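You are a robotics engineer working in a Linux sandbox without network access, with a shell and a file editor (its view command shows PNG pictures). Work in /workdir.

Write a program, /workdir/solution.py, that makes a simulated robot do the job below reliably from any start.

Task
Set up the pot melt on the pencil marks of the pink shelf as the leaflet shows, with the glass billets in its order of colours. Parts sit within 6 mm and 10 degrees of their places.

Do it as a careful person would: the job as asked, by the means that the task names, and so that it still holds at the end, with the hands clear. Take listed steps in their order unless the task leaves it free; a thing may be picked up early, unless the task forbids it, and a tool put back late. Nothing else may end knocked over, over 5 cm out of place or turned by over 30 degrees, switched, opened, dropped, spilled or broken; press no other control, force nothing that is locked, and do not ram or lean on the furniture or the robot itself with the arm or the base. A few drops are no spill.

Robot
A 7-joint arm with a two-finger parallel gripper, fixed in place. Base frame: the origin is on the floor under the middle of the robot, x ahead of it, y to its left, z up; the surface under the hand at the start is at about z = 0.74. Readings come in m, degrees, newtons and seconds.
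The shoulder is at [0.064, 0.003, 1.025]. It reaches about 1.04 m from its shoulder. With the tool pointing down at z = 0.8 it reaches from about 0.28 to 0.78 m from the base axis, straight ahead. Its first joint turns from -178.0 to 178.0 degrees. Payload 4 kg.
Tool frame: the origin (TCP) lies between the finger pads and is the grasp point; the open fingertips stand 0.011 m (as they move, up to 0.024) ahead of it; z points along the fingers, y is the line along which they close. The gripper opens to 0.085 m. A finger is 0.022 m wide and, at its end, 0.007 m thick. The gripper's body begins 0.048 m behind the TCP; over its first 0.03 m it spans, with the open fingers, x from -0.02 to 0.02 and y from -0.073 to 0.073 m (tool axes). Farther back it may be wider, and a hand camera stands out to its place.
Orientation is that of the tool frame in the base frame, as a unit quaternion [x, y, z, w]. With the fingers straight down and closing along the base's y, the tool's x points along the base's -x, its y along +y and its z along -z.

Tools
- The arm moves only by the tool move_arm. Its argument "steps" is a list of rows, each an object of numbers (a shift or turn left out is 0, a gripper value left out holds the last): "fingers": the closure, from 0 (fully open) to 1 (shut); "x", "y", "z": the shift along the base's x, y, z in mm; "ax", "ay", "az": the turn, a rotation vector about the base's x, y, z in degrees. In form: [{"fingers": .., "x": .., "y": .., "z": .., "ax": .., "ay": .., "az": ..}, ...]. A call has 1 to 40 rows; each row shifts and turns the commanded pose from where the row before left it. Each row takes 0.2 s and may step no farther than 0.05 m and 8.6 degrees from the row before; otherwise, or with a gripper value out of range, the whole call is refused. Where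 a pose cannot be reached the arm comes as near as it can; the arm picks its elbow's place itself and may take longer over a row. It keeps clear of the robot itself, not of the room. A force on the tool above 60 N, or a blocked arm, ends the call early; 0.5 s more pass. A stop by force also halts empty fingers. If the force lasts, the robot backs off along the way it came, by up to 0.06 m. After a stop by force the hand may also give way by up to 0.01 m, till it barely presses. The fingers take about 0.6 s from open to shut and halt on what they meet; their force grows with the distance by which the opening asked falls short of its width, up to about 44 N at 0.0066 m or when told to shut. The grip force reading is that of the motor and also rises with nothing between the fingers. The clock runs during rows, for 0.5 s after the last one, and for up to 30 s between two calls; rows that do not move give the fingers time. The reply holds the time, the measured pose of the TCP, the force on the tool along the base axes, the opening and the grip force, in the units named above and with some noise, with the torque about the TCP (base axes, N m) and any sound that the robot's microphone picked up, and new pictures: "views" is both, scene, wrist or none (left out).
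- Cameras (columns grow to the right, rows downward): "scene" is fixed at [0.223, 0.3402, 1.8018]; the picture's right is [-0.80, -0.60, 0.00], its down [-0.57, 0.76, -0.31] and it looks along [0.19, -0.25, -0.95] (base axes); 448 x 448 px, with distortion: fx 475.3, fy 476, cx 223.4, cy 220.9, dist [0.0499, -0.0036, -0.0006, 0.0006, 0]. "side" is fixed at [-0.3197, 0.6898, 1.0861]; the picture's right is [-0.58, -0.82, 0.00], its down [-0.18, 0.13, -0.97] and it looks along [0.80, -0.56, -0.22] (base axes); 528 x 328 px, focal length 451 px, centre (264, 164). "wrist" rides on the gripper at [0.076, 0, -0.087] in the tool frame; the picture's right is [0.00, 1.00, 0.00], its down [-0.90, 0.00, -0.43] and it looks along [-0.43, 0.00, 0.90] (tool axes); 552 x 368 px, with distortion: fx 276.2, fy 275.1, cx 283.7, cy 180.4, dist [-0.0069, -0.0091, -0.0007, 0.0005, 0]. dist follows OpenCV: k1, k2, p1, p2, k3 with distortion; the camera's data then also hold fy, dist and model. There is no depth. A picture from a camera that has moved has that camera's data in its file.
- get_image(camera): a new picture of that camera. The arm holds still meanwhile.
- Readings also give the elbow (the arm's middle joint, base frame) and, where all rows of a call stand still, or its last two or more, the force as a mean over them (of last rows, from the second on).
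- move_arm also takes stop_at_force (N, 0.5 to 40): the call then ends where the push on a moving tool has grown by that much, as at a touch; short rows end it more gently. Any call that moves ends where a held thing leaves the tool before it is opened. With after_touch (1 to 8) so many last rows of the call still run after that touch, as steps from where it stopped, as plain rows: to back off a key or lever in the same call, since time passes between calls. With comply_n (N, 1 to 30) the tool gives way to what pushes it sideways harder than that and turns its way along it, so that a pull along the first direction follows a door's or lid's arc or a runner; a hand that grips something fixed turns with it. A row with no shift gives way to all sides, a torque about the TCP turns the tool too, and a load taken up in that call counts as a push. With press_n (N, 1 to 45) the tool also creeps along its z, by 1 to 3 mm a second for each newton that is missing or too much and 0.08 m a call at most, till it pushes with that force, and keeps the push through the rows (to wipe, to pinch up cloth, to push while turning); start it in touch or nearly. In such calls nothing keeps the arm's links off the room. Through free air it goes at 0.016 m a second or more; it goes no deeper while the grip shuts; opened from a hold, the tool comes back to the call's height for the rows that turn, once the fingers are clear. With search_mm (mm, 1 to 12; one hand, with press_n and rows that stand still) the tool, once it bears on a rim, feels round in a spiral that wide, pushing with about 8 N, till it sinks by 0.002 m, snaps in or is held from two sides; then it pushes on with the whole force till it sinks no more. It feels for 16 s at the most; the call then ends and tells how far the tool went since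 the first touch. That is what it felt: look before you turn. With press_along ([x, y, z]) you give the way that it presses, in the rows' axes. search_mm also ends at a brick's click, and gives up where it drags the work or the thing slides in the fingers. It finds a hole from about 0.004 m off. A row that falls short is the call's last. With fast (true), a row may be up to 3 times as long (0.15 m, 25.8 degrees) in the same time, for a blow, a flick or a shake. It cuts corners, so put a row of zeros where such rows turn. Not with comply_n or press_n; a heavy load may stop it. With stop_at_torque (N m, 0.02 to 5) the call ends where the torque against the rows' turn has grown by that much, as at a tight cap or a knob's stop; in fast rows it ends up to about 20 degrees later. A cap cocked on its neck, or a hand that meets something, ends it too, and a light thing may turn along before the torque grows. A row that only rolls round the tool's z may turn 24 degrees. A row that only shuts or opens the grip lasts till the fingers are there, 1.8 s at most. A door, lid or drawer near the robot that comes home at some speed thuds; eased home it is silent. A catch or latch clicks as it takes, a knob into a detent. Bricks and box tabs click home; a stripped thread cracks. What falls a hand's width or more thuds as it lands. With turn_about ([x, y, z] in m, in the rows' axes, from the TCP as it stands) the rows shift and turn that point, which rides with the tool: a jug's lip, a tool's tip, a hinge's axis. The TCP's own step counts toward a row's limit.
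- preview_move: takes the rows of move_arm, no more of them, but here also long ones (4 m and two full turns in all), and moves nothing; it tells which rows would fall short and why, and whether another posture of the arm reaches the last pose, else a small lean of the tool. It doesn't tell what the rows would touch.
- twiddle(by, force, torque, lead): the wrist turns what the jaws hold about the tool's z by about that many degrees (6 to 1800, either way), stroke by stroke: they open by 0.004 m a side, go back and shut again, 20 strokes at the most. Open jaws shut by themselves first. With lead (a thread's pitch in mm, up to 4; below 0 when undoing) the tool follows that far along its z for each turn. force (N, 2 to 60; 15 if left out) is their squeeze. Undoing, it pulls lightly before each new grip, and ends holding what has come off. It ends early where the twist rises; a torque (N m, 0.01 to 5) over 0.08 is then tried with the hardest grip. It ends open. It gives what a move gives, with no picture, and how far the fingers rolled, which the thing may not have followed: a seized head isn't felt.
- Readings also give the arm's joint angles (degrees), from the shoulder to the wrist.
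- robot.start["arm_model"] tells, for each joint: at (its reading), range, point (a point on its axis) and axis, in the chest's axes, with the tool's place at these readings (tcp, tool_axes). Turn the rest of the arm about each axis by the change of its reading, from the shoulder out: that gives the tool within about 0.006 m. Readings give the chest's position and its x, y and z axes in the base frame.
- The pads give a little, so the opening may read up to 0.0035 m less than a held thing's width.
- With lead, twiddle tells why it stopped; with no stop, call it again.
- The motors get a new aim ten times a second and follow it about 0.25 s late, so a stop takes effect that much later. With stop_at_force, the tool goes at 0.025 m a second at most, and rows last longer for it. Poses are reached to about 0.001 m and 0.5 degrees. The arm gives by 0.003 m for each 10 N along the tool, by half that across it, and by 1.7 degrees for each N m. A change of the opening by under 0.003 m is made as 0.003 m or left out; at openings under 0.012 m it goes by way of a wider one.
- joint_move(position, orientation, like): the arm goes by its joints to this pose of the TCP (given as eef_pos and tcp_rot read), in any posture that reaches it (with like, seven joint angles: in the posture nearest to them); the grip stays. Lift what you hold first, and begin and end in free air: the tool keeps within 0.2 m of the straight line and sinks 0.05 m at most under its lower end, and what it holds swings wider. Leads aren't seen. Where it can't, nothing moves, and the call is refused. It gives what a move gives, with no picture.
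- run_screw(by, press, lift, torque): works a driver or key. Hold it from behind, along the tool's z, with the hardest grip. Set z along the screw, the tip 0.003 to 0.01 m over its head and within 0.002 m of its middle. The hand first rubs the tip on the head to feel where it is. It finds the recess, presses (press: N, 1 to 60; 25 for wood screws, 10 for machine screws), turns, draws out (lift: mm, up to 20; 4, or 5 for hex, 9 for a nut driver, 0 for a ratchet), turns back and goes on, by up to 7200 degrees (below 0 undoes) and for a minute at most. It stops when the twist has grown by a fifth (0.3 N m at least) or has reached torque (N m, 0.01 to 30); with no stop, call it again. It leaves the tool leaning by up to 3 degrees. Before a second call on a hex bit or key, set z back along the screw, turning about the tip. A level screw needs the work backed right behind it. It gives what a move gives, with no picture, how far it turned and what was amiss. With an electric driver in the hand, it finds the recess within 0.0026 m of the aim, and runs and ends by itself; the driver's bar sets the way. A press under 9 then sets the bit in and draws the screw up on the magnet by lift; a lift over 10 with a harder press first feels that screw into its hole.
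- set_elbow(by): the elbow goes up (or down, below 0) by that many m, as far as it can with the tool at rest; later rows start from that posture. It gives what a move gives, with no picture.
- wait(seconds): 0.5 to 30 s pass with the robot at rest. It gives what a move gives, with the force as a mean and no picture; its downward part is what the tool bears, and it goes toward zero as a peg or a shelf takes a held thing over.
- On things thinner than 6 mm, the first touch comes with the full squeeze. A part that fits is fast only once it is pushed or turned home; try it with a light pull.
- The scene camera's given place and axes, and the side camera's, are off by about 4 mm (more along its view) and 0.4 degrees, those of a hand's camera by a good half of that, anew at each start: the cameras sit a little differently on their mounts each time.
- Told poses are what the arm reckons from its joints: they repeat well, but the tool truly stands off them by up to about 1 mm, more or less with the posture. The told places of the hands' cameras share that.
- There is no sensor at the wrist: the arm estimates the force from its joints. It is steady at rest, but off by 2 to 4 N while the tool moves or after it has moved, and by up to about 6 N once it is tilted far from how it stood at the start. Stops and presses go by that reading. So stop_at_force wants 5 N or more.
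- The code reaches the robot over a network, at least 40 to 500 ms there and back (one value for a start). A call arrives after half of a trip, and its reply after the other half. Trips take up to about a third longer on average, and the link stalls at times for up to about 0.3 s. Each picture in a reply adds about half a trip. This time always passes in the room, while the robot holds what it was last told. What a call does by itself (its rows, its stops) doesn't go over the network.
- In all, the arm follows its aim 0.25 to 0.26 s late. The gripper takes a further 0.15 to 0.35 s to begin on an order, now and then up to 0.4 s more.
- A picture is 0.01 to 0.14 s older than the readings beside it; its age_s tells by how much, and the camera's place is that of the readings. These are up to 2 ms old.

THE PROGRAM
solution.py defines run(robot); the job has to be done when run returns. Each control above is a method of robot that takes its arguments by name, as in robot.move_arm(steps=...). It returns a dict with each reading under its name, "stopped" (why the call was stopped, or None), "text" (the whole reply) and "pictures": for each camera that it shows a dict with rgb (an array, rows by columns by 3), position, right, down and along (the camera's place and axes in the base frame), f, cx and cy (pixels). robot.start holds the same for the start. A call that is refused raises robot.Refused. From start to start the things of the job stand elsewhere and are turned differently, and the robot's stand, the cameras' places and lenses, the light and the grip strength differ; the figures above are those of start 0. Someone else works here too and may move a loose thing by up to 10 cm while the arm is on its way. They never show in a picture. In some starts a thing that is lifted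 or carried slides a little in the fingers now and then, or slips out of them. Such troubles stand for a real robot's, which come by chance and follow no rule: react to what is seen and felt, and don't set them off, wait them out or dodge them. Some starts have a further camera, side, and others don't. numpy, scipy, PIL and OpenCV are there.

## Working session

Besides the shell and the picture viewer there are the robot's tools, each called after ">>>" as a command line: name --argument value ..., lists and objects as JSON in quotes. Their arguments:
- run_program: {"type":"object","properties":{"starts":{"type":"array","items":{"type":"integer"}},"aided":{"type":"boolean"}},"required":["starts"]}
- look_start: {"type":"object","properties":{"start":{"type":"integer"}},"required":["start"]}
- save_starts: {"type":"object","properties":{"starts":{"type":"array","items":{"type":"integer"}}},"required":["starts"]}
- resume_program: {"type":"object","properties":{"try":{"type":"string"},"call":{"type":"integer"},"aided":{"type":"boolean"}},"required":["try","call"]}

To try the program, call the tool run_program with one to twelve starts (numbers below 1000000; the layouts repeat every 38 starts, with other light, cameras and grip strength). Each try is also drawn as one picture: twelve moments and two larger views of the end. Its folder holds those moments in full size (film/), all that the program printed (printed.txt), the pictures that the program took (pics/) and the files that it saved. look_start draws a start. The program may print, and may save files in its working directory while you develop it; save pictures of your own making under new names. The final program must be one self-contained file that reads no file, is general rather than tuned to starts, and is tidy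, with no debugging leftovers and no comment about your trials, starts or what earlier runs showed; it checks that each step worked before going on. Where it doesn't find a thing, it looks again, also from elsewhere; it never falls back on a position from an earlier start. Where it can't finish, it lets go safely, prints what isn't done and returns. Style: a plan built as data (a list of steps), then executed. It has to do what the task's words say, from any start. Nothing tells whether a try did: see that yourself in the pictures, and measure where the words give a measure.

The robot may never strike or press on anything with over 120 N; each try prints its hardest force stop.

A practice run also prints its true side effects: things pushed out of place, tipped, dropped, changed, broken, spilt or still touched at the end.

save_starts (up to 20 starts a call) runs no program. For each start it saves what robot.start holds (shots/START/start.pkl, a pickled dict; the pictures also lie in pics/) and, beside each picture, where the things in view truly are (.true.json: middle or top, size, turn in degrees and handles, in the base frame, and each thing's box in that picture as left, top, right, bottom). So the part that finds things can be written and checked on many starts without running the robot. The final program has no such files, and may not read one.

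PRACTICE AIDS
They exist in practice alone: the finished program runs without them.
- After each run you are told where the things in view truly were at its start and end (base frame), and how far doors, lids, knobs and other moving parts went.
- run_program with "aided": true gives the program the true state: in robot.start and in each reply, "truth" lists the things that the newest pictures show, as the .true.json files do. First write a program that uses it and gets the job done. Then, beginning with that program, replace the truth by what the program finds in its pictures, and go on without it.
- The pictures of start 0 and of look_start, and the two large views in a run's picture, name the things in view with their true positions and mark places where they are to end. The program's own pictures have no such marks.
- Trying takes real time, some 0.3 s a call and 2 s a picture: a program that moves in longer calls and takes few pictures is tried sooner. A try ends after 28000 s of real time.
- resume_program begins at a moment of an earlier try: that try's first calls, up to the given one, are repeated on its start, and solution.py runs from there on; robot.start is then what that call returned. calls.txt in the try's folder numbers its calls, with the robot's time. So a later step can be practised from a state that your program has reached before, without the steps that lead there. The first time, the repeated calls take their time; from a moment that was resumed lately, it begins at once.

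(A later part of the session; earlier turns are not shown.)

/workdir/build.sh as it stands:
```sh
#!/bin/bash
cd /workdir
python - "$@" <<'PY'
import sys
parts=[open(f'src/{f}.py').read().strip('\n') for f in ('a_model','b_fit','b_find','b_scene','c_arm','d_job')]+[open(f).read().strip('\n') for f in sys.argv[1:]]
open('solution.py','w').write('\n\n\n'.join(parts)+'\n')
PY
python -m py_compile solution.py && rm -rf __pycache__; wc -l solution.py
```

```bash
cd /workdir; cat src/d_job.py
```

```text
# ---------------------------------------------------------------- the job

HIGH_Z = 1.12             # for the TCP: clear of the leaflet
CARRY_Z = 0.805           # for the lowest point of the hand and its load: clear of loose parts
ACCEPT, KEEP, ASKEW = 0.003, 0.0045, 7 * DEG   # how far a part may seem off: when just set, later, in its turn
SPARE_ROUNDS = 30
NUDGES = [np.zeros(3)] * 2 + list(circle(5) * 0.0012) + list(-circle(5) * 0.0025)


@dataclass
class Load:
    thing: Thing
    grip: Grip
    hold: np.ndarray          # the thing's pose in the tool frame
    origin: np.ndarray        # where it was taken from


class Job:
    def __init__(self, robot):
        self.arm, self.scene = Arm(robot), Scene()
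        self.mount = np.eye(4)
        self.shelf = self.load = None
        self.right = None     # the direction in which the leaflet's left-to-right runs on the shelf
        self.spots = []       # where the parts stood at first, those near the shelf first
        self.plan = []

    # ---- moving

    def travel(self, goal, gap=None):
        """Go to a pose by the lowest route that keeps the hand and its load clear of everything."""
        arm, load = self.arm, self.load
        points = np.vstack([hand_points(round(opening, 3)) for opening in {arm.gap, gap or arm.gap}])
        if load:
            points = np.vstack([points, apply(load.hold, surface(load.thing.shape))])
        things = self.scene.others(load and load.thing)
        ends = [apply(pose, points) for pose in (arm.pose, goal)]
        start_room, goal_room = (room(end, things) for end in ends)
        floor = CARRY_Z + max(pose[2, 3] - end[:, 2].min() for pose, end in zip((arm.pose, goal), ends))
        heights = floor + np.array([0, 0.03, 0.06, 0.09, 0.13, 0.2, 0.3]) if self.scene.all(LEAFLET) else [HIGH_Z]
        for height, radius in itertools.product(heights, (1, 0.55, 0.42)) if goal_room > 0.002 else ():
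            poses = arm.route(goal, height, radius)
            if all(room(apply(pose, points), things) > min(start_room, goal_room) - 0.001 for pose in poses):
                return arm.follow(poses, gap)
        arm.missed.append(goal)
        raise Setback("there is no clear way for the hand")

    def rise(self, height):
        """Go straight up, and inward only after that, where the reach needs it."""
        pose = self.arm.pose
        self.arm.follow([self.arm.within_reach(moved(pose, UP * z)) for z in np.linspace(0, height, 5)[1:]])

    def above(self, point, height, roll=0):
        bearing, radius = self.arm.polar(frame(point))[:2]
        return self.arm.within_reach(self.arm.from_polar(bearing, radius, height, roll=roll * DEG))

    # ---- looking

    def view(self):
        return View(self.arm.picture(), self.arm.pose, self.arm.gap, self.mount)

    def views_from(self, poses):
        """Pictures from those of the poses that the hand can get to."""
        views = []
        for pose in poses:
            if room(apply(pose, hand_points(FULL_GAP)), self.scene.things) >= 0.015:
                self.travel(pose)
                views.append(self.view())
        return views

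    def update(self, views, watched=None):
        """Follow the loose things in the views, and search them for what is missing."""
        scene, resting = self.scene, [step.part for step in self.plan] + [self.load and self.load.thing]
        for thing in list(scene.things):
            if thing.shape not in PARTS:
                scene.confirm(views, thing)
            elif thing is watched:
                scene.track(views, thing, share=0.2)
            elif thing not in resting:
                scene.track(views, thing)
        scene.discover(views)

    def survey_poses(self, far, near, lean=20):
        """Poses high over the table, at so many degrees to either side of the shelf."""
        middle = self.arm.polar(self.shelf.pose)[0]
        return ([self.arm.from_polar(middle + a * DEG, 0.6, HIGH_Z, lean * DEG) for a in far]
                + [self.arm.from_polar(middle + a * DEG, 0.42, HIGH_Z) for a in near])

    def find_shelf(self):
        """Find the shelf, and use it to correct the camera's mount; returns the views taken."""
        arm, scene, views = self.arm, self.scene, []
        start = arm.polar(arm.pose)[0]
        for swing in (0, 35, -35, -70, 70, 105, -105, -17, 17, 52, -52):
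            if not scene.all(SHELF):
                views += self.views_from([arm.from_polar(start + swing * DEG, 0.55, HIGH_Z, 15 * DEG)])
                scene.table = table_tint(views)
                scene.discover(views[-1:], [[SHELF]])
        if not scene.all(SHELF):
            raise Setback("the shelf is not in sight")
        self.shelf = scene.all(SHELF)[0]
        views = self.views_from(self.survey_poses((40, 0, -40), (-28, 28)))
        scene.table = table_tint(views)
        views += self.views_from([self.above(self.shelf.pose[:3, 3], 0.93, roll) for roll in (-100, 0, 100)])
        self.mount, support = calibrate(views, self.shelf, scene.others(self.shelf))
        if support < 0.6:
            scene.lose(self.shelf)
            raise Setback("the shelf's marks are not where they should be")
        return views

    def find_missing(self):
        """Look where missing things were last seen, then over the whole table, then on top of the others."""
        scene = self.scene
        rounds = [[self.above(lost.pose[:3, 3], height, roll) for height, roll in ((0.97, -50), (1.03, 50))]
                  for lost in scene.lost[::-1] if scene.all(LEAFLET)]
        rounds += [self.survey_poses((20, -20), (0,)), self.survey_poses((10, -10), (), lean=33)]
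        rounds += [self.survey_poses([far], [near]) for far, near in ((-60, -50), (60, 50), (90, 80), (-90, -80))]
        for poses in rounds:
            if scene.missing():
                self.update(self.views_from(poses))
        for lost in scene.lost[::-1]:
            if lost in scene.lost and lost.shape in PARTS and scene.all(LEAFLET):
                views = self.views_from([self.above(lost.pose[:3, 3], 1.0, roll) for roll in (-110, -40, 40, 110)])
                if views:
                    scene.find_fallen(views, lost)

    def read_leaflet(self):
        """The billets' colours from left to right, read from close by."""
        for leaflet in self.scene.all(LEAFLET):
            bearing, radius, height = self.arm.polar(frame(apply(leaflet.pose, np.array(PLAN_VIEW))))[:3]
            for roll, back in ((135, 0.13), (-135, 0.15), (90, 0.18)):
                tool = self.arm.from_polar(bearing, radius, height, 25 * DEG, 0, roll * DEG)
                for view in self.views_from([self.arm.within_reach(moved(tool, -back * tool[:3, 2]))]):
                    pose, support = fit([view], leaflet, self.scene.others(leaflet), reach=8)
                    colours = support > 0.6 and read_colours(view, Thing(LEAFLET, pose))
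                    if colours:
                        leaflet.pose, self.right = pose, pose[:3, 0]
                        return colours
            self.scene.lose(leaflet)
        raise Setback("the leaflet could not be read")

    def inspect(self):
        """Look the set-up over from two sides, and follow the parts that are no longer as they were set."""
        scene = self.scene
        views = self.views_from([self.above(self.shelf.pose[:3, 3], 1.0, roll) for roll in (-70, 70)])
        for thing in [step.part for step in self.plan if step.part in scene.things]:
            if fit(views, thing, scene.others(thing), STILL, 2)[1] < 0.55:
                scene.track(views, thing, share=0.2)
        self.update(views)
        self.pending()
        for lost, step in itertools.product(scene.lost, self.plan):   # it may have dropped into a place
            if lost in scene.lost and step.shape.size == lost.shape.size and step.is_open():
                thing = Thing(lost.shape, self.goal(step))
                if np.hypot(*(thing.pose - lost.pose)[:2, 3]) < 0.012:
                    thing.pose, support = fit(views, thing, scene.things, FLAT if not step.socket else 4 * STILL)
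                    if support > 0.72:
                        scene.add(thing)

    # ---- the plan

    def goal(self, step):
        """The pose in which a step's part belongs."""
        shelf = self.shelf.pose
        if shelf[:3, 0] @ self.right < 0:
            shelf = shelf @ frame(axes=turn(UP * np.pi))
        self.right = shelf[:3, 0]
        pose = shelf @ frame(step.place + UP * (SHELF.half[2] + step.shape.half[2]))
        if step.socket:
            pose_of_socket = self.goal(step.socket)
            actual = min((step.socket.part.pose @ s for s in symmetries(step.socket.shape)),
                         key=lambda p: apart(p, pose_of_socket)[1])
            pose = actual @ np.linalg.inv(pose_of_socket) @ pose
        return pose

    def pending(self):
        """Match the steps with the things that are in their places; returns the first that has none."""
        for step in self.plan:
            before, step.part = step.part, None
            for thing in self.scene.all(step.shape) if step.is_open() else ():
                off, angle = misfit(step.shape, thing.pose, self.goal(step))
                if off < (KEEP if thing is before or step.socket else ACCEPT) and angle < ASKEW:
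                    step.part = thing
        return next((step for step in self.plan if not step.part), None)

    def in_the_way(self, shape, pose, level):
        """The parts with their middles over a level that would keep a shape from being lifted off a pose."""
        column = np.vstack([apply(pose, surface(shape)) + UP * z for z in np.arange(0, 0.1, 0.012)])
        return [thing for thing in self.scene.things if thing.shape in PARTS and thing.pose[2, 3] > level
                and clearance(column, [thing]) < 0.0045]

    def burden(self, thing):
        return self.in_the_way(thing.shape, thing.pose, thing.pose[2, 3] + 0.003)

    def perform(self, step):
        """Set a part in the step's place, or clear away one thing that prevents it."""
        goal, placed = self.goal(step), [other.part for other in self.plan]
        spare = sorted((t for t in self.scene.all(step.shape) if t not in placed),
                       key=lambda t: apart(t.pose, goal)[0])
        if not spare:
            raise Setback(f"no {step.shape.name} is in sight")
        socket = step.socket and step.socket.part
        blockers = [t for t in self.in_the_way(step.shape, goal, goal[2, 3] - step.shape.half[2])
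                    if t not in (spare[0], socket)]
        if blockers:
            self.put_aside(blockers)
        elif not any(self.transfer(t, partial(self.goal, step), socket) for t in spare if not self.burden(t)):
            self.dig_out(spare[0], placed)

    def dig_out(self, thing, placed):
        """Move aside a thing that cannot be taken to its place, or a loose neighbour; placed ones only at need."""
        points = apply(thing.pose, surface(thing.shape))
        for _ in range(6):
            near = [t for t in self.scene.things if t.shape in PARTS and clearance(points, [t]) < 0.04]
            near.sort(key=lambda t: (t in placed, t is not thing, -t.pose[2, 3]))
            if self.put_aside(near) not in placed:
                break

    def free_places(self, thing):
        """Poses for a thing on free spots of the table: upright; failing that, a long one on its end,
        so that the next grip can right it; failing that, as it lies but turned."""
        shape, others = thing.shape, self.scene.others(thing)

        def free(attitudes_at):
            poses = [frame((*spot[:2, 3], TABLE_Z + half_height(shape, frame(axes=axes))), axes)
                     for spot in self.spots for axes in attitudes_at(spot)]
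            return [pose for pose in poses if clearance(apply(pose, surface(shape)), others) > 0.013]

        upright = free(lambda spot: [spot[:3, :3]])
        yield from upright
        if not is_upright(thing):
            headings = (0, 180, 90, 270, 45, 135, 225, 315) if shape in (BAR, CRUCIBLE) else ()
            for pose in free(lambda spot: [turn(UP * (self.arm.polar(spot)[0] + heading * DEG)) @ stances(shape)[-1]
                                           for heading in headings])[:32]:
                if any(choose_grip(self.arm, Thing(shape, pose), goal, others) for goal in upright):
                    yield pose
            yield from free(lambda spot: [turn(UP * a * DEG) @ thing.pose[:3, :3] for a in (90, 45)])[:8]

    def put_aside(self, things):
        """Move the first of the things that can be moved, or what lies on it, to a free spot; returns that."""
        for thing in things:
            while self.burden(thing):
                thing = self.burden(thing)[0]
            if any(self.transfer(thing, pose.copy) for pose in self.free_places(thing)):
                return thing
        raise Setback(f"the {things[0].shape.name} cannot be taken")

    # ---- handling a part

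    def transfer(self, thing, goal, socket=None):
        """Take a thing to the pose that goal() gives; False if no grip will do for that."""
        choice = choose_grip(self.arm, thing, goal(), self.scene.others(thing))
        if choice:
            grip, symmetry = choice
            self.pick(thing, grip)
            self.set_down(lambda: goal() @ symmetry, socket)
            self.let_go()
            self.update([self.view()], watched=thing)
            if thing not in self.scene.things:
                raise Setback(f"the {thing.shape.name} did not stay where it was set down")
        return bool(choice)

    def pick(self, thing, grip):
        arm, shape, relation = self.arm, thing.shape, np.linalg.inv(thing.pose) @ grip.tool
        over = UP * (shape.grip_depth + 0.008)
        back = arm.within_reach(moved(grip.tool, -0.12 * grip.tool[:3, 2]))
        if hand_room(back, grip.gap, self.scene.things) < 0.012:
            back = arm.within_reach(moved(grip.tool, UP * 0.12))
        for close in (False, True):
            self.travel(moved(thing.pose @ relation, over) if close else back, grip.gap)
            self.update([self.view()], watched=thing)
            tool = thing.pose @ relation
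            if thing not in self.scene.things or apart(tool, grip.tool)[1] > 30 * DEG \
                    or hand_room(tool, grip.gap, self.scene.others(thing)) < 0.001:
                raise Setback(f"the {shape.name} or a thing next to it is not where it was")
        arm.settle(moved(tool, over))
        if not arm.feel(tool, 0.005):
            raise Setback(f"the fingers met something on their way to the {shape.name}")
        arm.grip(0)
        if not -min(grip.width / 2, 0.004) < arm.gap - grip.width < 0.003 + shape.grip_depth * grip.skew:
            arm.grip(grip.gap)
            self.scene.lose(thing)
            raise Setback(f"the fingers did not close on the {shape.name}")
        hold = np.linalg.inv(arm.pose) @ tool @ grip.hold
        self.load = Load(thing, grip, moved(hold, (0, grip.hold[1, 3] - hold[1, 3], 0)), thing.pose)
        self.rise(0.065)

    def set_down(self, goal, socket=None):
        """Lower the load till it rests at the pose that goal() gives; where it catches, try again."""
        arm, load, scene = self.arm, self.load, self.scene
        entry = 0.0 if not socket else WELL_DEPTH if socket.shape.wells else socket.shape.size[2]

        def tool(height):
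            return moved(goal() @ np.linalg.inv(load.hold), UP * height)

        def height():
            return arm.pose[2, 3] - tool(0)[2, 3]

        self.travel(tool(entry + 0.035))
        for nudge in NUDGES if socket else NUDGES[:2]:
            view = self.view()
            load.hold = scene.in_hand(view, load.thing, load.hold)
            load.thing.pose = arm.pose @ load.hold
            self.update([view], watched=socket)
            if self.shelf not in scene.things or socket not in scene.things + [None]:
                raise Setback(f"the place for the {load.thing.shape.name} has shifted")
            aim = nudge + self.parallax(view, socket)
            if apart(arm.pose, tool(0))[1] > 6 * DEG:
                self.travel(tool(entry + 0.035))
            arm.settle(moved(tool(max(height(), entry + 0.006)), aim))
            if height() < entry + 0.012 or arm.feel(moved(tool(entry + 0.006), aim), 0.005):
                arm.settle(moved(tool(entry + 0.006), aim))
                for _ in range(2):
                    if height() > 0.002 and self.holding():
                        arm.feel(moved(tool(-0.012), aim), 0.002)
            if not self.holding():
                raise Setback(f"the {load.thing.shape.name} slipped out")
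            if height() < 0.012:
                load.thing.pose = moved(arm.pose @ load.hold, -UP * height())
                return
            if nudge.any() and height() > entry + 0.006:   # it does not sit in the fingers as it seems to
                break
            self.rise(0.012)
        raise Setback(f"the {load.thing.shape.name} would not go into its place")

    def parallax(self, view, socket):
        """How far a ring lies off its fitted place when its distance is judged by its size, as the load's is."""
        if socket and socket.shape.wall:
            pose, _ = fit([view], socket, self.scene.others(socket), LEVEL, 2)
            return (pose - socket.pose)[:3, 3] * (1, 1, 0)
        return np.zeros(3)

    def holding(self):
        return self.load is not None and self.arm.gap > 0.0015

    def let_go(self):
        load, self.load = self.load, None
        if load:
            self.arm.grip(load.grip.width + RELEASE)
        self.rise(0.13 if load and is_on_end(load.thing) and load.thing.shape in LARGE else 0.1)

    def recover(self):
        """After a setback: put back what is held, and take the hand up and away."""
        load = self.load
        if self.holding():
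            try:
                self.rise(0.03)
                self.set_down(load.origin.copy)
            except Setback:
                if self.holding():
                    self.arm.feel(moved(self.arm.pose, UP * (TABLE_Z - self.arm.pose[2, 3])), 0.003)
        if load:
            load.thing.pose = self.arm.pose @ load.hold
            self.scene.lose(load.thing)
        self.let_go()

    # ---- the whole

    def straighten(self):
        """Go up and take the elbow-up posture."""
        arm = self.arm
        bearing, _, _, _, _, roll = arm.polar(arm.pose)
        self.travel(arm.from_polar(bearing, 0.42, HIGH_Z, roll=roll))
        arm.unwind(arm.from_polar(bearing, 0.42, HIGH_Z))

    def prepare(self):
        """Make sure that the shelf, the parts and the plan are known."""
        if self.shelf not in self.scene.things:
            self.update(self.find_shelf())
            if self.plan:
                self.inspect()
        self.find_missing()
        if not self.plan:
            self.plan = build_plan(self.read_leaflet())
            self.spots = sorted((thing.pose for thing in self.scene.things if thing.shape in PARTS),
                                key=lambda spot: apart(spot, self.shelf.pose)[0])

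    def execute(self):
        """Work through the plan; returns the labels of the steps that are not done."""
        troubled, last_trouble, repeats = True, None, 0
        for _ in range(sum(shape.count for shape in PARTS) + SPARE_ROUNDS):
            try:
                if troubled:
                    self.straighten()
                    if any(step.part for step in self.plan):
                        self.inspect()
                troubled = False
                self.prepare()
                if not self.pending():
                    self.inspect()
                    if not self.pending():
                        break
                    continue
                self.perform(self.pending())
                last_trouble = None
            except (Setback, ValueError) as trouble:   # the latter from a fit with nothing to go on
                print("Setback:", trouble)
                repeats = repeats + 1 if str(trouble) == last_trouble else 1
                troubled, last_trouble = True, str(trouble)
                with contextlib.suppress(Setback, ValueError):
                    self.recover()
                if repeats == 4:
                    break
        self.pending()
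        return [step.label for step in self.plan if not step.part] if self.plan else ["all steps"]


def run(robot):
    undone = Job(robot).execute()
    print("Not done: " + "; ".join(undone) if undone else "The pot melt is set up.")
```

```bash
cd /workdir; cut -c1-230 runs/026_start198/calls.txt | tail -50; ls runs/026_start198/pics | head -80
```

```text
139 243.4 s move_arm
140 244.4 s move_arm
141 245.4 s move_arm
142 246.6 s move_arm
143 248.2 s move_arm
144 249.6 s move_arm
145 250.8 s move_arm
146 252.5 s move_arm
147 252.6 s get_image
148 256.2 s move_arm
149 256.4 s get_image
150 258.1 s move_arm
151 258.2 s get_image
152 259.4 s move_arm
153 260.4 s move_arm
154 261.4 s move_arm
155 262.9 s move_arm
156 264.1 s move_arm
157 265.7 s move_arm
158 268.4 s move_arm
159 268.5 s get_image
160 270.0 s move_arm
161 271.0 s move_arm
162 272.0 s move_arm
163 273.8 s move_arm
164 274.9 s move_arm
165 277.1 s move_arm
166 278.3 s move_arm
167 279.9 s move_arm
168 280.0 s get_image
169 284.2 s move_arm
170 284.3 s get_image
171 286.1 s move_arm
172 286.2 s get_image
173 287.4 s move_arm
174 288.4 s move_arm
175 289.4 s move_arm
176 290.8 s move_arm
177 292.1 s move_arm
178 293.3 s move_arm
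179 294.6 s move_arm
180 296.2 s move_arm
181 299.4 s move_arm
182 301.2 s move_arm
183 302.6 s move_arm
184 304.4 s move_arm
185 305.8 s move_arm
186 307.6 s move_arm
187 309.0 s move_arm
188 310.8 s move_arm
000_scene.json
000_scene.png
000_side.json
000_side.png
000_wrist.json
000_wrist.png
005_wrist.json
005_wrist.png
007_wrist.json
007_wrist.png
010_wrist.json
010_wrist.png
012_wrist.json
012_wrist.png
015_wrist.json
015_wrist.png
017_wrist.json
017_wrist.png
020_wrist.json
020_wrist.png
023_wrist.json
023_wrist.png
026_wrist.json
026_wrist.png
029_wrist.json
029_wrist.png
032_wrist.json
032_wrist.png
034_wrist.json
034_wrist.png
044_wrist.json
044_wrist.png
052_wrist.json
052_wrist.png
055_wrist.json
055_wrist.png
057_wrist.json
057_wrist.png
067_wrist.json
067_wrist.png
081_wrist.json
081_wrist.png
083_wrist.json
083_wrist.png
086_wrist.json
086_wrist.png
093_wrist.json
093_wrist.png
103_wrist.json
103_wrist.png
105_wrist.json
105_wrist.png
108_wrist.json
108_wrist.png
117_wrist.json
117_wrist.png
127_wrist.json
127_wrist.png
130_wrist.json
130_wrist.png
132_wrist.json
132_wrist.png
141_wrist.json
141_wrist.png
153_wrist.json
153_wrist.png
156_wrist.json
156_wrist.png
158_wrist.json
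158_wrist.png
165_wrist.json
165_wrist.png
174_wrist.json
174_wrist.png
177_wrist.json
177_wrist.png
179_wrist.json
179_wrist.png
187_wrist.json
187_wrist.png
```

View /workdir/runs/026_start198/film.png

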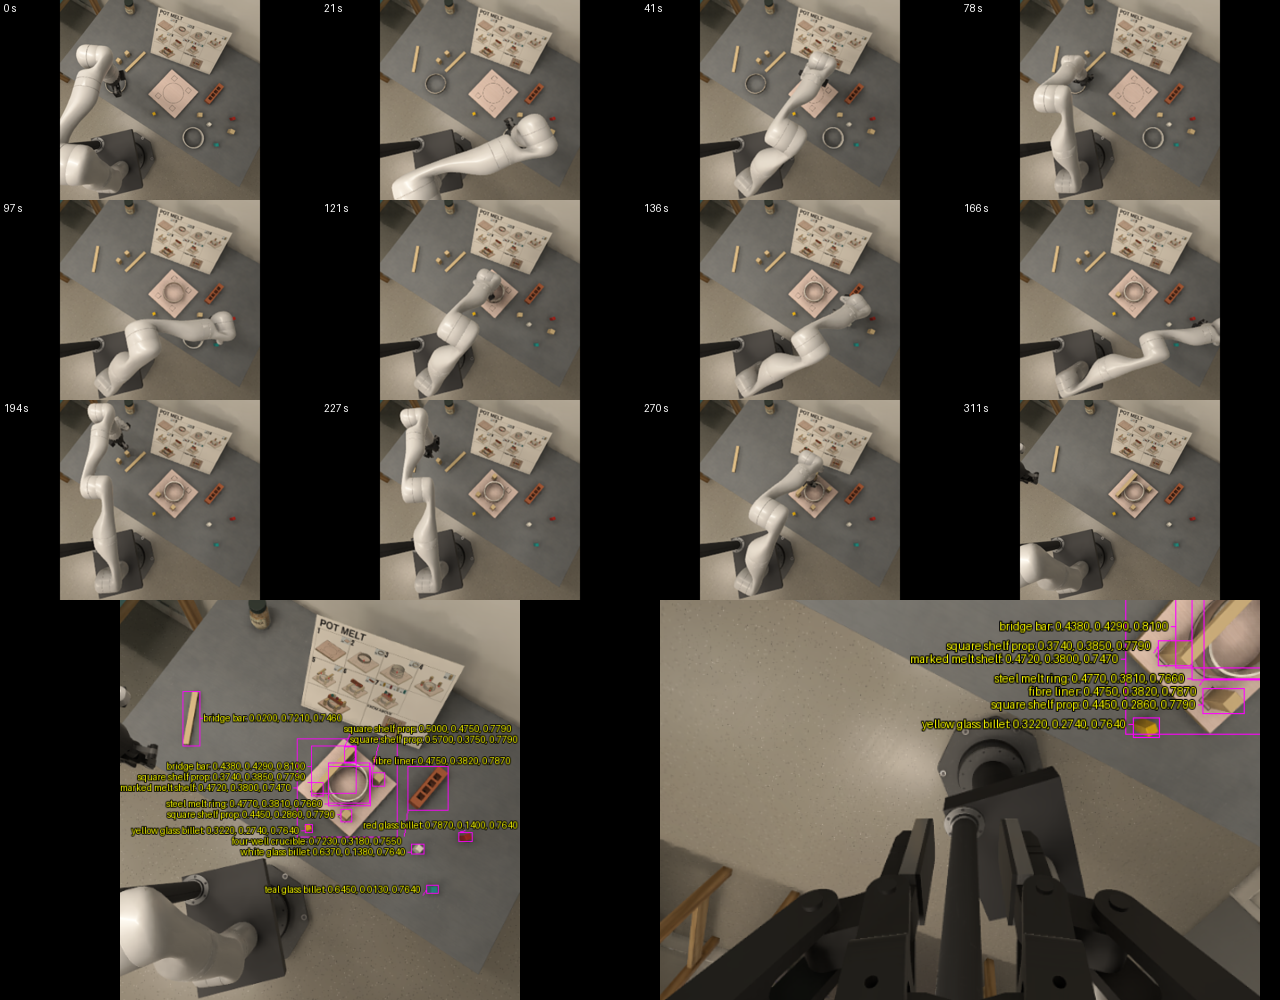

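```bash
cd /workdir; sed -n 1,75p runs/026_start198/calls.txt | tr '\n' ';'; python -c "
from PIL import Image
d='runs/026_start198/pics/'
n=['032','034','044','052','055','057','067','081','093']
ims=[Image.open(d+k+'_wrist.png') for k in n]
W=Image.new('RGB',(552*3,368*3))
for i,im in enumerate(ims): W.paste(im,(552*(i%3),368*(i//3)))
W.save('v/a.png')
"
```

```text
1 1.4 s move_arm;2 7.6 s joint_move;3 9.5 s move_arm;4 9.6 s get_image;5 11.4 s move_arm;6 11.5 s get_image;7 14.7 s move_arm;8 14.8 s get_image;9 18.1 s move_arm;10 18.2 s get_image;11 20.6 s move_arm;12 20.7 s get_image;13 24.0 s move_arm;14 24.2 s get_image;15 29.5 s move_arm;16 29.7 s get_image;17 35.4 s move_arm;18 35.5 s get_image;19 41.2 s move_arm;20 41.3 s get_image;21 64.9 s move_arm;22 65.1 s get_image;23 70.8 s move_arm;24 71.0 s get_image;25 72.5 s move_arm;26 72.6 s get_image;27 73.7 s move_arm;28 74.8 s move_arm;29 75.8 s move_arm;30 77.6 s move_arm;31 79.1 s move_arm;32 80.7 s move_arm;33 83.9 s move_arm;34 84.1 s get_image;35 85.2 s move_arm;36 86.3 s move_arm;37 88.1 s move_arm;38 90.1 s move_arm;39 91.5 s move_arm;40 93.2 s move_arm;41 93.3 s get_image;42 97.3 s move_arm;43 97.5 s get_image;44 99.2 s move_arm;45 99.3 s get_image;46 100.5 s move_arm;47 101.5 s move_arm;48 102.5 s move_arm;49 104.0 s move_arm;50 105.4 s move_arm;51 107.0 s move_arm;52 115.0 s move_arm;53 115.2 s get_image;54 116.4 s move_arm;55 117.4 s move_arm;56 118.5 s move_arm;57 120.3 s move_arm;58 121.3 s move_arm;59 122.4 s move_arm;60 123.4 s move_arm;61 125.8 s move_arm;62 128.6 s move_arm;63 130.3 s move_arm;64 132.0 s move_arm;65 132.1 s get_image;66 134.5 s move_arm;67 134.7 s get_image;68 136.2 s move_arm;69 136.4 s get_image;70 137.5 s move_arm;71 139.7 s move_arm;72 141.7 s move_arm;73 143.3 s move_arm;74 147.9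 s move_arm;75 148.1 s get_image;
```

View /workdir/v/a.png

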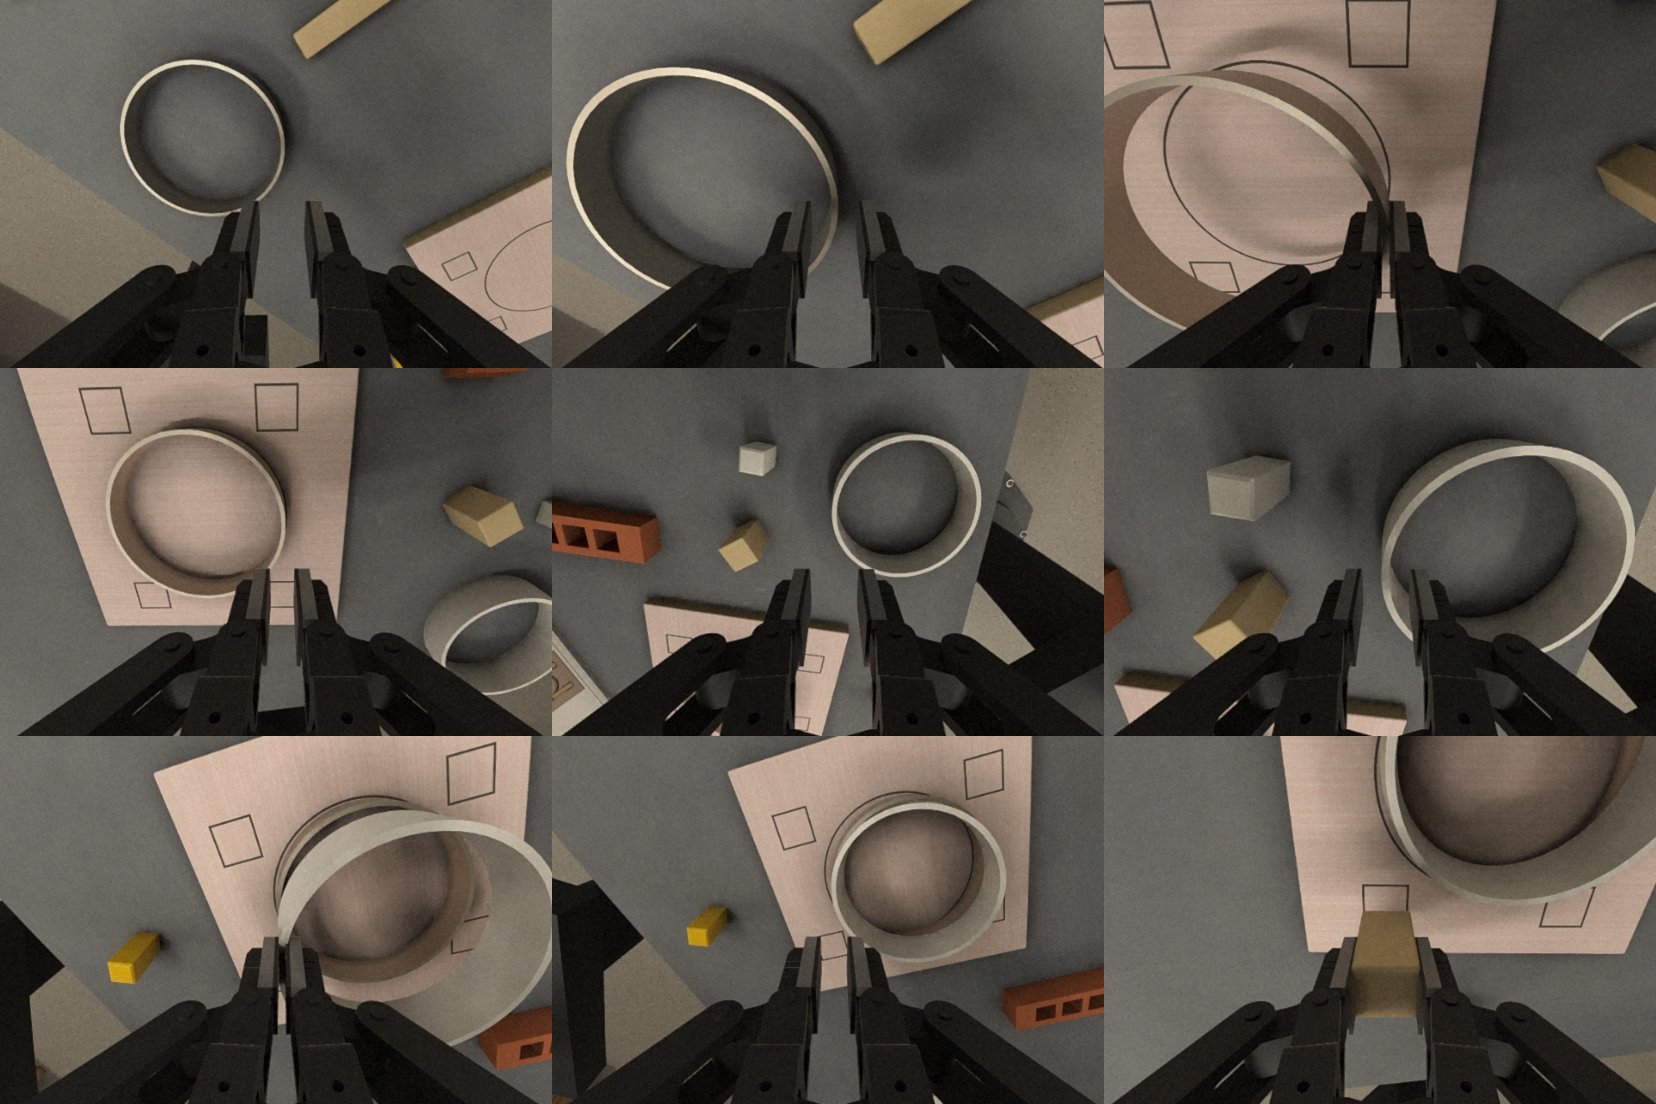

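```bash
cd /workdir; cat dev/tail.py; cat dev/summ.sh; cat dev/lib.py; ./build.sh dev/tail.py
```

```text
# ================= dev harness (not part of the final program)
import pickle, sys, time, traceback
NAMES={'marked melt shelf':SHELF,'steel melt ring':RING,'fibre liner':LINER,'square shelf prop':PROP,'bridge bar':BAR,'four-well crucible':CRUCIBLE,'pot melt leaflet':LEAFLET,**{c+' glass billet':s for c,s in BILLETS.items()}}
_LOG=[]; _J=[None]; _T=[[]]
def _r(x,k=1000): return (np.asarray(x)*k).round(1).tolist()
_F=open('dev.txt','w')
def _p(*a): print(f"[{_J[0].arm.reading['time_s']:.0f}]",*a,file=_F,flush=True)
_print=print
def print(*a,**k):
    if 'file' in k: _print(*a,**k)
    else: _p(*a)
def _true(thing):
    c=[t for t in _T[0] if NAMES.get(t['name']) is thing.shape]
    if not c: return ''
    t=min(c,key=lambda t:np.linalg.norm(t['centre']-thing.pose[:3,3]))
    return f"err {_r(thing.pose[:3,3]-t['centre'])} tilt {t['tilt']}"
def _picture(self):
    r=self.robot.get_image(camera='wrist'); _T[0]=r.get('truth') or []; j=_J[0]
    _LOG.append(dict(tag=sys._getframe(2).f_code.co_name,camera='wrist',pic=r['pictures']['wrist'],truth=_T[0],tool=self.pose,gap=self.gap,t=self.reading['time_s'],mount=j.mount,table=j.scene.table,
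        things=[(t.shape.name,t.pose.copy()) for t in j.scene.things],held=j.load and (j.scene.things.index(j.load.thing) if j.load.thing in j.scene.things else None),hold=j.load and j.load.hold))
    return r['pictures']['wrist']
Arm.picture=_picture
def _wrap(cls,name,before=None,after=None):
    f=getattr(cls,name)
    def g(self,*a,**k):
        st=before(self,*a,**k) if before else None
        r=f(self,*a,**k)
        if after: after(self,st,r,*a,**k)
        return r
    setattr(cls,name,g)
_wrap(Scene,'lose',lambda s,t:_p('  LOST',t.shape.name,_r(t.pose[:3,3]),'pic',len(_LOG)-1,sys._getframe(2).f_code.co_name,_true(t)))
_wrap(Scene,'discover',lambda s,*a:len(s.things),lambda s,n,r,*a:len(s.things)>n and _p('  found',[(t.shape.name,_true(t) or _r(t.pose[:3,3])) for t in s.things[n:]][:14 if n>5 else 0] or len(s.things)-n,'missing',[x.name for x in s.missing()][:4],'pic',len(_LOG)-1))
_wrap(Job,'pick',lambda j,t,g:_p('pick',t.shape.name,'cost',round(g.cost,1),'gap',round(g.gap,3),'lean',np.round(j.arm.polar(g.tool)[3:]/DEG).tolist(),'pic',len(_LOG)),lambda j,s,r,t,g:_p('   gripped',j.arm.gap,_true(Thing(t.shape,j.load.origin))))
_wrap(Scene,'in_hand',None,lambda s,st,h,v,t,hold:_p('   inhand',_r((h-hold)[:3,3]),_r(turn_vector(h@np.linalg.inv(hold)),1/DEG),_true(Thing(t.shape,v.tool@h)),'pic',len(_LOG)-1))
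_wrap(Job,'set_down',None,lambda j,s,r,g,so=None:_p('   down',_r((j.arm.pose@j.load.hold-g())[:3,3]),j.arm.reading['contact_force'],j.arm.reading['stopped'] and 'stop'))
def _res(j,s,r,t,goal,so=None):
    if r:
        d,a=misfit(t.shape,t.pose,goal()); _p('   result',_r((t.pose-goal())[:3,3]),round(a/DEG,1),_true(t))
    else: _p('   no grip for',t.shape.name)
_wrap(Job,'transfer',None,_res)
_wrap(Job,'find_shelf',None,lambda j,s,r:_p('mount',_r(j.mount[:3,3]),_r(turn_vector(j.mount),1/DEG),_true(j.shelf)))
_wrap(Job,'read_leaflet',None,lambda j,s,r:_p(r))
_wrap(Job,'recover',lambda j:j.load and _p('   recover: gap',j.arm.gap,'tool',_r(j.arm.pose[:3,3]),'origin',_r(j.load.origin[:3,3])))
_wrap(Job,'inspect',lambda j:_p('inspect pic',len(_LOG)))
def run(robot):
    job=_J[0]=Job(robot); t0=time.process_time()
    try: r=job.execute(); print('RESULT undone',r); _print('RESULT undone',r)
    except Exception: traceback.print_exc(file=_F); _print('CRASH')
    finally:
        pickle.dump(_LOG,open('log.pkl','wb')); print('cpu',round(time.process_time()-t0),'pics',len(_LOG))
#!/bin/bash
for d in /workdir/runs/$1*; do echo "== $(basename $d)"; grep -E 'Setback|LOST|found \[|no grip|recover|Error|RESULT|cpu' $d/dev.txt | cut -c1-190; done
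import sys,pickle,glob,time; sys.path.insert(0,'/workdir/dev')
import numpy as np
np.set_printoptions(precision=2,suppress=True,linewidth=170)
import os
for f in ('a_model','b_fit','b_find','b_scene','c_arm'):
    if os.path.exists(f'/workdir/src/{f}.py'): exec(compile(open(f'/workdir/src/{f}.py').read(),f,'exec'))
from mont import mont
NAMES={'marked melt shelf':SHELF,'steel melt ring':RING,'fibre liner':LINER,'square shelf prop':PROP,'bridge bar':BAR,'four-well crucible':CRUCIBLE,'pot melt leaflet':LEAFLET,**{c+' glass billet':s for c,s in BILLETS.items()}}
def true_things(truth):
    out=[]
    for t in truth:
        if t['name'] not in NAMES: continue
        s=NAMES[t['name']]; R=turn(UP*t['yaw']*DEG)
        c=np.array(t['centre'])
        if s is LEAFLET:
            R=R@turn((np.pi/2-LEAFLET_LEAN,0,0)); c=c+R[:,2]*0.0145; c[2]=TABLE_Z+half_height(s,frame(axes=R))
        if s is RING and abs(c[2]-0.752)<0.0011: c[2]=0.7525
        if s is RING and abs(c[2]-0.766)<0.0011: c[2]=0.7665
        th=Thing(s,frame(c,R)); th.tilt=t['tilt']; out.append(th)
    return out
def load(run): return pickle.load(open(f'/workdir/runs/{run}/log.pkl','rb'))
RUNS=['007_start0']+sorted(os.path.basename(d) for d in glob.glob('/workdir/runs/008_*'))
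def mount_of(L):
    views=[View(e['pic'],e['tool'],e['gap'],np.eye(4)) for e in L if e['tag'] in ('cal','survey2')]
    sh=[t for t in true_things([e for e in L if e['tag']=='cal'][0]['truth']) if t.shape is SHELF][0]
    m,sup=calibrate(views,sh,[]); return m,sh,sup
def draw(view,things,held=None,scale=2,gamma=0.8,hand=True):
    im=(255*(np.clip(view.image[...,::-1],0,255)/255.)**gamma).astype(np.uint8)
    im=cv2.resize(im,None,fx=scale,fy=scale,interpolation=cv2.INTER_CUBIC)
    if hand:
        for c in cv2.findContours(view.hand,cv2.RETR_LIST,cv2.CHAIN_APPROX_NONE)[0]:
            cv2.polylines(im,[(c*scale).astype(np.int32)],True,(255,0,255),1)
    for t in things:
        m=match(view,t,[o for o in things if o is not t],2,t is held)
        for p,o,w in zip(view.project(m.points),m.offset,m.weight):
            cv2.circle(im,tuple(np.rint((p+0.5)*scale-0.5).astype(int)),1,(0,0,255) if w==0 else (0,255,0) if abs(o)<1 else (0,255,255),-1)
    return im
exec(compile(open('/workdir/src/d_job.py').read(),'d_job','exec'))
BYNAME={s.name:s for s in PARTS+[SHELF,LEAFLET]}
def state(e):
    T=[Thing(BYNAME[n],p) for n,p in e['things']]
    v=View(e['pic'],e['tool'],e['gap'],e['mount'])
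    h=None
    if e['held'] is not None: h=T[e['held']]; h.pose=e['tool']@e['hold']
    return v,T,h
class _R: pass
def fake_job(e):
    r=_R(); r.start=pickle.load(open('/workdir/shots/0/start.pkl','rb')); j=Job(r)
    v,T,h=state(e); j.scene.things=T; j.scene.table=e['table']; j.mount=e['mount']
    j.shelf=j.scene.all(SHELF)[0]; j.right=j.scene.all(LEAFLET)[0].pose[:3,0]; j.plan=build_plan(['teal','white','red','yellow']); j.pending()
    j.spots=[t.pose for t in T if t.shape in PARTS]
    return j,v,h
1632 solution.py
```

>>> run_program --starts '[198,201]' --aided true

```text
start 198: the program ran to its end; ended at 512 s after 314 calls; force stops 0; side effects: none; picture: runs/027_start198/film.png
truly, at the start (base frame, m): marked melt shelf middle [0.472, 0.38, 0.747], turned 125.0 degrees; steel melt ring middle [0.123, 0.52, 0.752], turned -123.0 degrees; fibre liner middle [0.521, 0.082, 0.759], turned 53.0 degrees; square shelf prop middle [0.172, 0.663, 0.765], turned 135.0 degrees; square shelf prop middle [0.235, 0.701, 0.765], turned 124.0 degrees; square shelf prop middle [0.755, 0.068, 0.765], turned 49.0 degrees; square shelf prop middle [0.597, 0.205, 0.765], turned -108.0 degrees; bridge bar middle [0.022, 0.72, 0.746], turned 161.0 degrees; bridge bar middle [0.276, 0.645, 0.746], turned 124.0 degrees; four-well crucible middle [0.723, 0.318, 0.755], turned -144.0 degrees; teal glass billet middle [0.645, 0.013, 0.764], turned 83.0 degrees; white glass billet middle [0.637, 0.138, 0.764], turned -55.0 degrees; red glass billet middle [0.787, 0.14, 0.764], turned 98.0 degrees; yellow glass billet middle [0.322, 0.274, 0.764], turned -77.0 degrees
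truly, at the end (base frame, m): marked melt shelf middle [0.472, 0.38, 0.747], turned 125.0 degrees; steel melt ring middle [0.472, 0.378, 0.766], turned -178.0 degrees; fibre liner middle [0.471, 0.378, 0.773], turned 164.0 degrees; square shelf prop middle [0.571, 0.376, 0.779], turned 35.0 degrees; square shelf prop middle [0.5, 0.475, 0.779], turned -145.0 degrees; square shelf prop middle [0.442, 0.287, 0.779], turned 125.0 degrees; square shelf prop middle [0.375, 0.385, 0.779], turned -55.0 degrees; bridge bar middle [0.506, 0.331, 0.81], turned 125.0 degrees; bridge bar middle [0.438, 0.429, 0.81], turned 125.0 degrees; four-well crucible middle [0.472, 0.38, 0.831], turned -55.0 degrees; teal glass billet middle [0.448, 0.415, 0.847], turned 124.0 degrees; white glass billet middle [0.464, 0.392, 0.847], turned -55.0 degrees; red glass billet middle [0.48, 0.369, 0.847], turned -146.0 degrees; yellow glass billet middle [0.496, 0.345, 0.847], turned -146.0 degrees; pot melt leaflet middle [0.615, 0.648, 0.873], turned -34.0 degrees
RESULT undone []

start 201: the program ran to its end; ended at 246 s after 135 calls; force stops 0; side effects: none; picture: runs/027_start201/film.png
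truly, at the start (base frame, m): marked melt shelf middle [0.346, 0.377, 0.747], turned -45.0 degrees; steel melt ring middle [0.124, 0.478, 0.752], turned 147.0 degrees; fibre liner middle [0.438, 0.191, 0.759], turned -45.0 degrees; square shelf prop middle [0.264, 0.668, 0.765], turned -145.0 degrees; square shelf prop middle [0.028, 0.628, 0.765], turned 116.0 degrees; square shelf prop middle [0.551, 0.302, 0.765], turned -153.0 degrees; square shelf prop middle [0.572, 0.15, 0.765], turned 169.0 degrees; bridge bar middle [0.114, 0.791, 0.746], turned -10.0 degrees; bridge bar middle [0.233, 0.602, 0.746], turned -129.0 degrees; four-well crucible middle [0.613, 0.325, 0.755], turned -40.0 degrees; teal glass billet middle [0.526, 0.124, 0.764], turned -114.0 degrees; white glass billet middle [0.445, 0.064, 0.764], turned 21.0 degrees; red glass billet middle [0.311, 0.162, 0.764], turned -86.0 degrees; yellow glass billet middle [0.228, 0.23, 0.764], turned 86.0 degrees; pot melt leaflet middle [0.557, 0.612, 0.873], turned -52.0 degrees
truly, at the end (base frame, m): marked melt shelf middle [0.346, 0.377, 0.747], turned -45.0 degrees; steel melt ring middle [0.346, 0.377, 0.766], turned 100.0 degrees; fibre liner middle [0.347, 0.377, 0.773], turned 109.0 degrees; square shelf prop middle [0.249, 0.365, 0.779], turned 135.0 degrees; square shelf prop middle [-0.02, 0.628, 0.752], turned 99.0 degrees; square shelf prop middle [0.332, 0.281, 0.779], turned -45.0 degrees; square shelf prop middle [0.572, 0.15, 0.765], turned 169.0 degrees; bridge bar middle [0.114, 0.791, 0.746], turned -10.0 degrees; bridge bar middle [0.233, 0.602, 0.746], turned -129.0 degrees; four-well crucible middle [0.613, 0.325, 0.755], turned -40.0 degrees; teal glass billet middle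 [0.526, 0.124, 0.764], turned -114.0 degrees; white glass billet middle [0.445, 0.064, 0.764], turned 21.0 degrees; red glass billet middle [0.311, 0.162, 0.764], turned -86.0 degrees; yellow glass billet middle [0.228, 0.23, 0.764], turned 86.0 degrees
RESULT undone ['prop on square 3', 'prop on square 4', 'bar 1 on its props', 'bar 2 on its props', 'crucible across the bars', 'yellow billet in its well', 'red billet in its well', 'white billet in its well', 'teal billet in its well']
```

```bash
cd /workdir; cut -c1-200 runs/027_start201/dev.txt; echo; head -24 runs/027_start198/dev.txt | cut -c1-200
```

```text
[11]   found 1 missing ['leaflet', 'crucible', 'bridge bar', 'fibre liner'] pic 0
[49] mount [0.2, 2.9, -2.6] [0.1, 0.4, -0.1] err [-0.7, 0.7, 0.0] tilt 0
[49]   found 14 missing [] pic 8
[78] ['teal', 'white', 'red', 'yellow']
[78] pick steel ring cost 0.0 gap 0.021 lean [0.0, 0.0, 15.0] pic 10
[95]    gripped 0.0035 err [-0.9, 0.6, 0.5] tilt 0
[97]    inhand [-1.2, -0.2, 0.6] [-0.6, 0.1, -0.7] err [-1.2, 0.9, 0.2] tilt 1 pic 12
[109]    down [0.3, -0.3, 3.1] [0.8, 0.4, -2.7] stop
[112]    result [0.0, -0.1, -0.0] 0.4 err [-0.6, 0.6, 0.5] tilt 0
[112] pick fibre liner cost 0.0 gap 0.022 lean [0.0, 0.0, -52.0] pic 14
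[127]    gripped 0.0043 err [0.4, 1.4, 0.0] tilt 0
[132]    inhand [-0.0, 0.0, -0.0] [0.1, 0.1, -0.0] err [-0.4, 0.6, 0.4] tilt 0 pic 16
[143]    down [0.2, -0.2, 0.2] [-0.7, 0.1, -0.5] stop
[146]    result [-0.3, -0.3, -0.2] 2.2 err [-1.2, 0.0, -0.2] tilt 0
[146] pick prop cost 0.0 gap 0.043 lean [0.0, 0.0, 53.0] pic 18
[160]    gripped 0.0248 err [-1.2, 0.4, 0.0] tilt 0
[164]    inhand [-0.3, -0.2, -0.8] [0.2, -0.8, -0.1] err [-0.1, 0.7, 1.3] tilt 0 pic 20
[174]    down [0.2, -0.2, 2.1] [0.1, 0.0, 0.1] stop
[178]    result [0.0, 0.4, 0.0] 1.1 err [-1.2, 0.4, 0.0] tilt 0
[178] pick prop cost 0.0 gap 0.043 lean [0.0, 0.0, -5.0] pic 22
[192]    gripped 0.0248 err [-0.8, 0.8, 0.0] tilt 0
[197]    inhand [-0.3, -0.1, 1.4] [0.4, -0.3, 0.0] err [0.7, -0.7, -1.8] tilt 0 pic 24
[208]    down [-0.2, -0.3, -1.6] [-0.8, 0.1, -0.8] stop
[212]    result [-2.1, 1.1, -0.0] 1.5 err [-1.5, 0.2, -0.0] tilt 0
[212] pick prop cost 0.0 gap 0.043 lean [0.0, 0.0, 22.0] pic 26
[228] Setback: the move was stopped: stopped in row 5: the held thing left the tool; the commanded pose is now the measured one
[228]    recover: gap 0.0 tool [28.4, 628.0, 849.9] origin [27.8, 628.4, 765.0]
[228]   LOST prop [28.2, 628.3, 830.0] pic 27 recover err [0.2, 0.3, 65.0] tilt 0
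[234] Setback: the robot refused a move: it found no way there; nothing moved
[237] Setback: the robot refused a move: it found no way there; nothing moved
[240] Setback: the robot refused a move: it found no way there; nothing moved
[244] Setback: the robot refused a move: it found no way there; nothing moved
[246] RESULT undone ['prop on square 3', 'prop on square 4', 'bar 1 on its props', 'bar 2 on its props', 'crucible across the bars', 'yellow billet in its well', 'red billet in its well', 'white bille
[246] cpu 33 pics 28

[9]   found 1 missing ['leaflet', 'crucible', 'bridge bar', 'fibre liner'] pic 0
[42] mount [0.9, 4.3, 2.3] [-0.1, 0.1, -0.2] err [-1.0, -0.5, 0.0] tilt 0
[42]   found 14 missing [] pic 8
[64] ['teal', 'white', 'red', 'yellow']
[64] pick steel ring cost 0.0 gap 0.021 lean [0.0, 0.0, 14.0] pic 10
[78]    gripped 0.0037 err [-0.6, -1.0, 0.5] tilt 0
[82]    inhand [0.4, -0.2, -0.4] [-1.8, -1.0, 0.2] err [0.3, 1.3, 1.4] tilt 0 pic 12
[93]    down [0.8, 0.2, 3.2] [-0.2, -0.9, -1.8] stop
[96]    result [0.1, -1.2, -0.3] 2.9 err [-0.9, 0.2, 0.2] tilt 0
[96] pick fibre liner cost 0.0 gap 0.022 lean [0.0, 0.0, -99.0] pic 14
[111]    gripped 0.0041 err [-1.0, 0.7, 0.0] tilt 0
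[115]    inhand [0.6, -0.0, -0.9] [-0.1, -0.0, -0.3] err [-0.2, -0.0, 1.3] tilt 0 pic 16
[124]    down [-0.4, 0.1, 1.4] [-0.1, -0.6, -0.2] stop
[127]    result [-0.8, -0.4, 0.1] 4.2 err [-0.7, -0.7, -0.2] tilt 0
[127] pick prop cost 0.0 gap 0.043 lean [0.0, 0.0, -38.0] pic 18
[140]    gripped 0.0248 err [-1.8, 0.6, 0.0] tilt 0
[144]    inhand [-0.4, 0.0, 1.4] [0.0, -0.6, -0.0] err [-1.6, -1.2, -1.0] tilt 0 pic 20
[152]    down [0.2, 0.0, -1.2] [0.3, -1.7, -1.8] stop
[155]    result [0.6, 0.4, 0.0] 1.8 err [-1.7, -0.6, 0.0] tilt 0
[155] pick prop cost 0.0 gap 0.043 lean [0.0, 0.0, -45.0] pic 22
[168]    gripped 0.0248 err [-1.6, 0.2, 0.0] tilt 0
[172]    inhand [-0.3, 0.2, 1.0] [-0.0, -0.5, 0.1] err [-1.2, -1.0, -0.3] tilt 0 pic 24
[183]    down [-1.0, 0.5, -0.6] [-0.3, -1.0, -0.1] stop
[186]    result [-0.0, 0.7, -0.0] 0.2 err [-0.6, -0.7, -0.0] tilt 0
```

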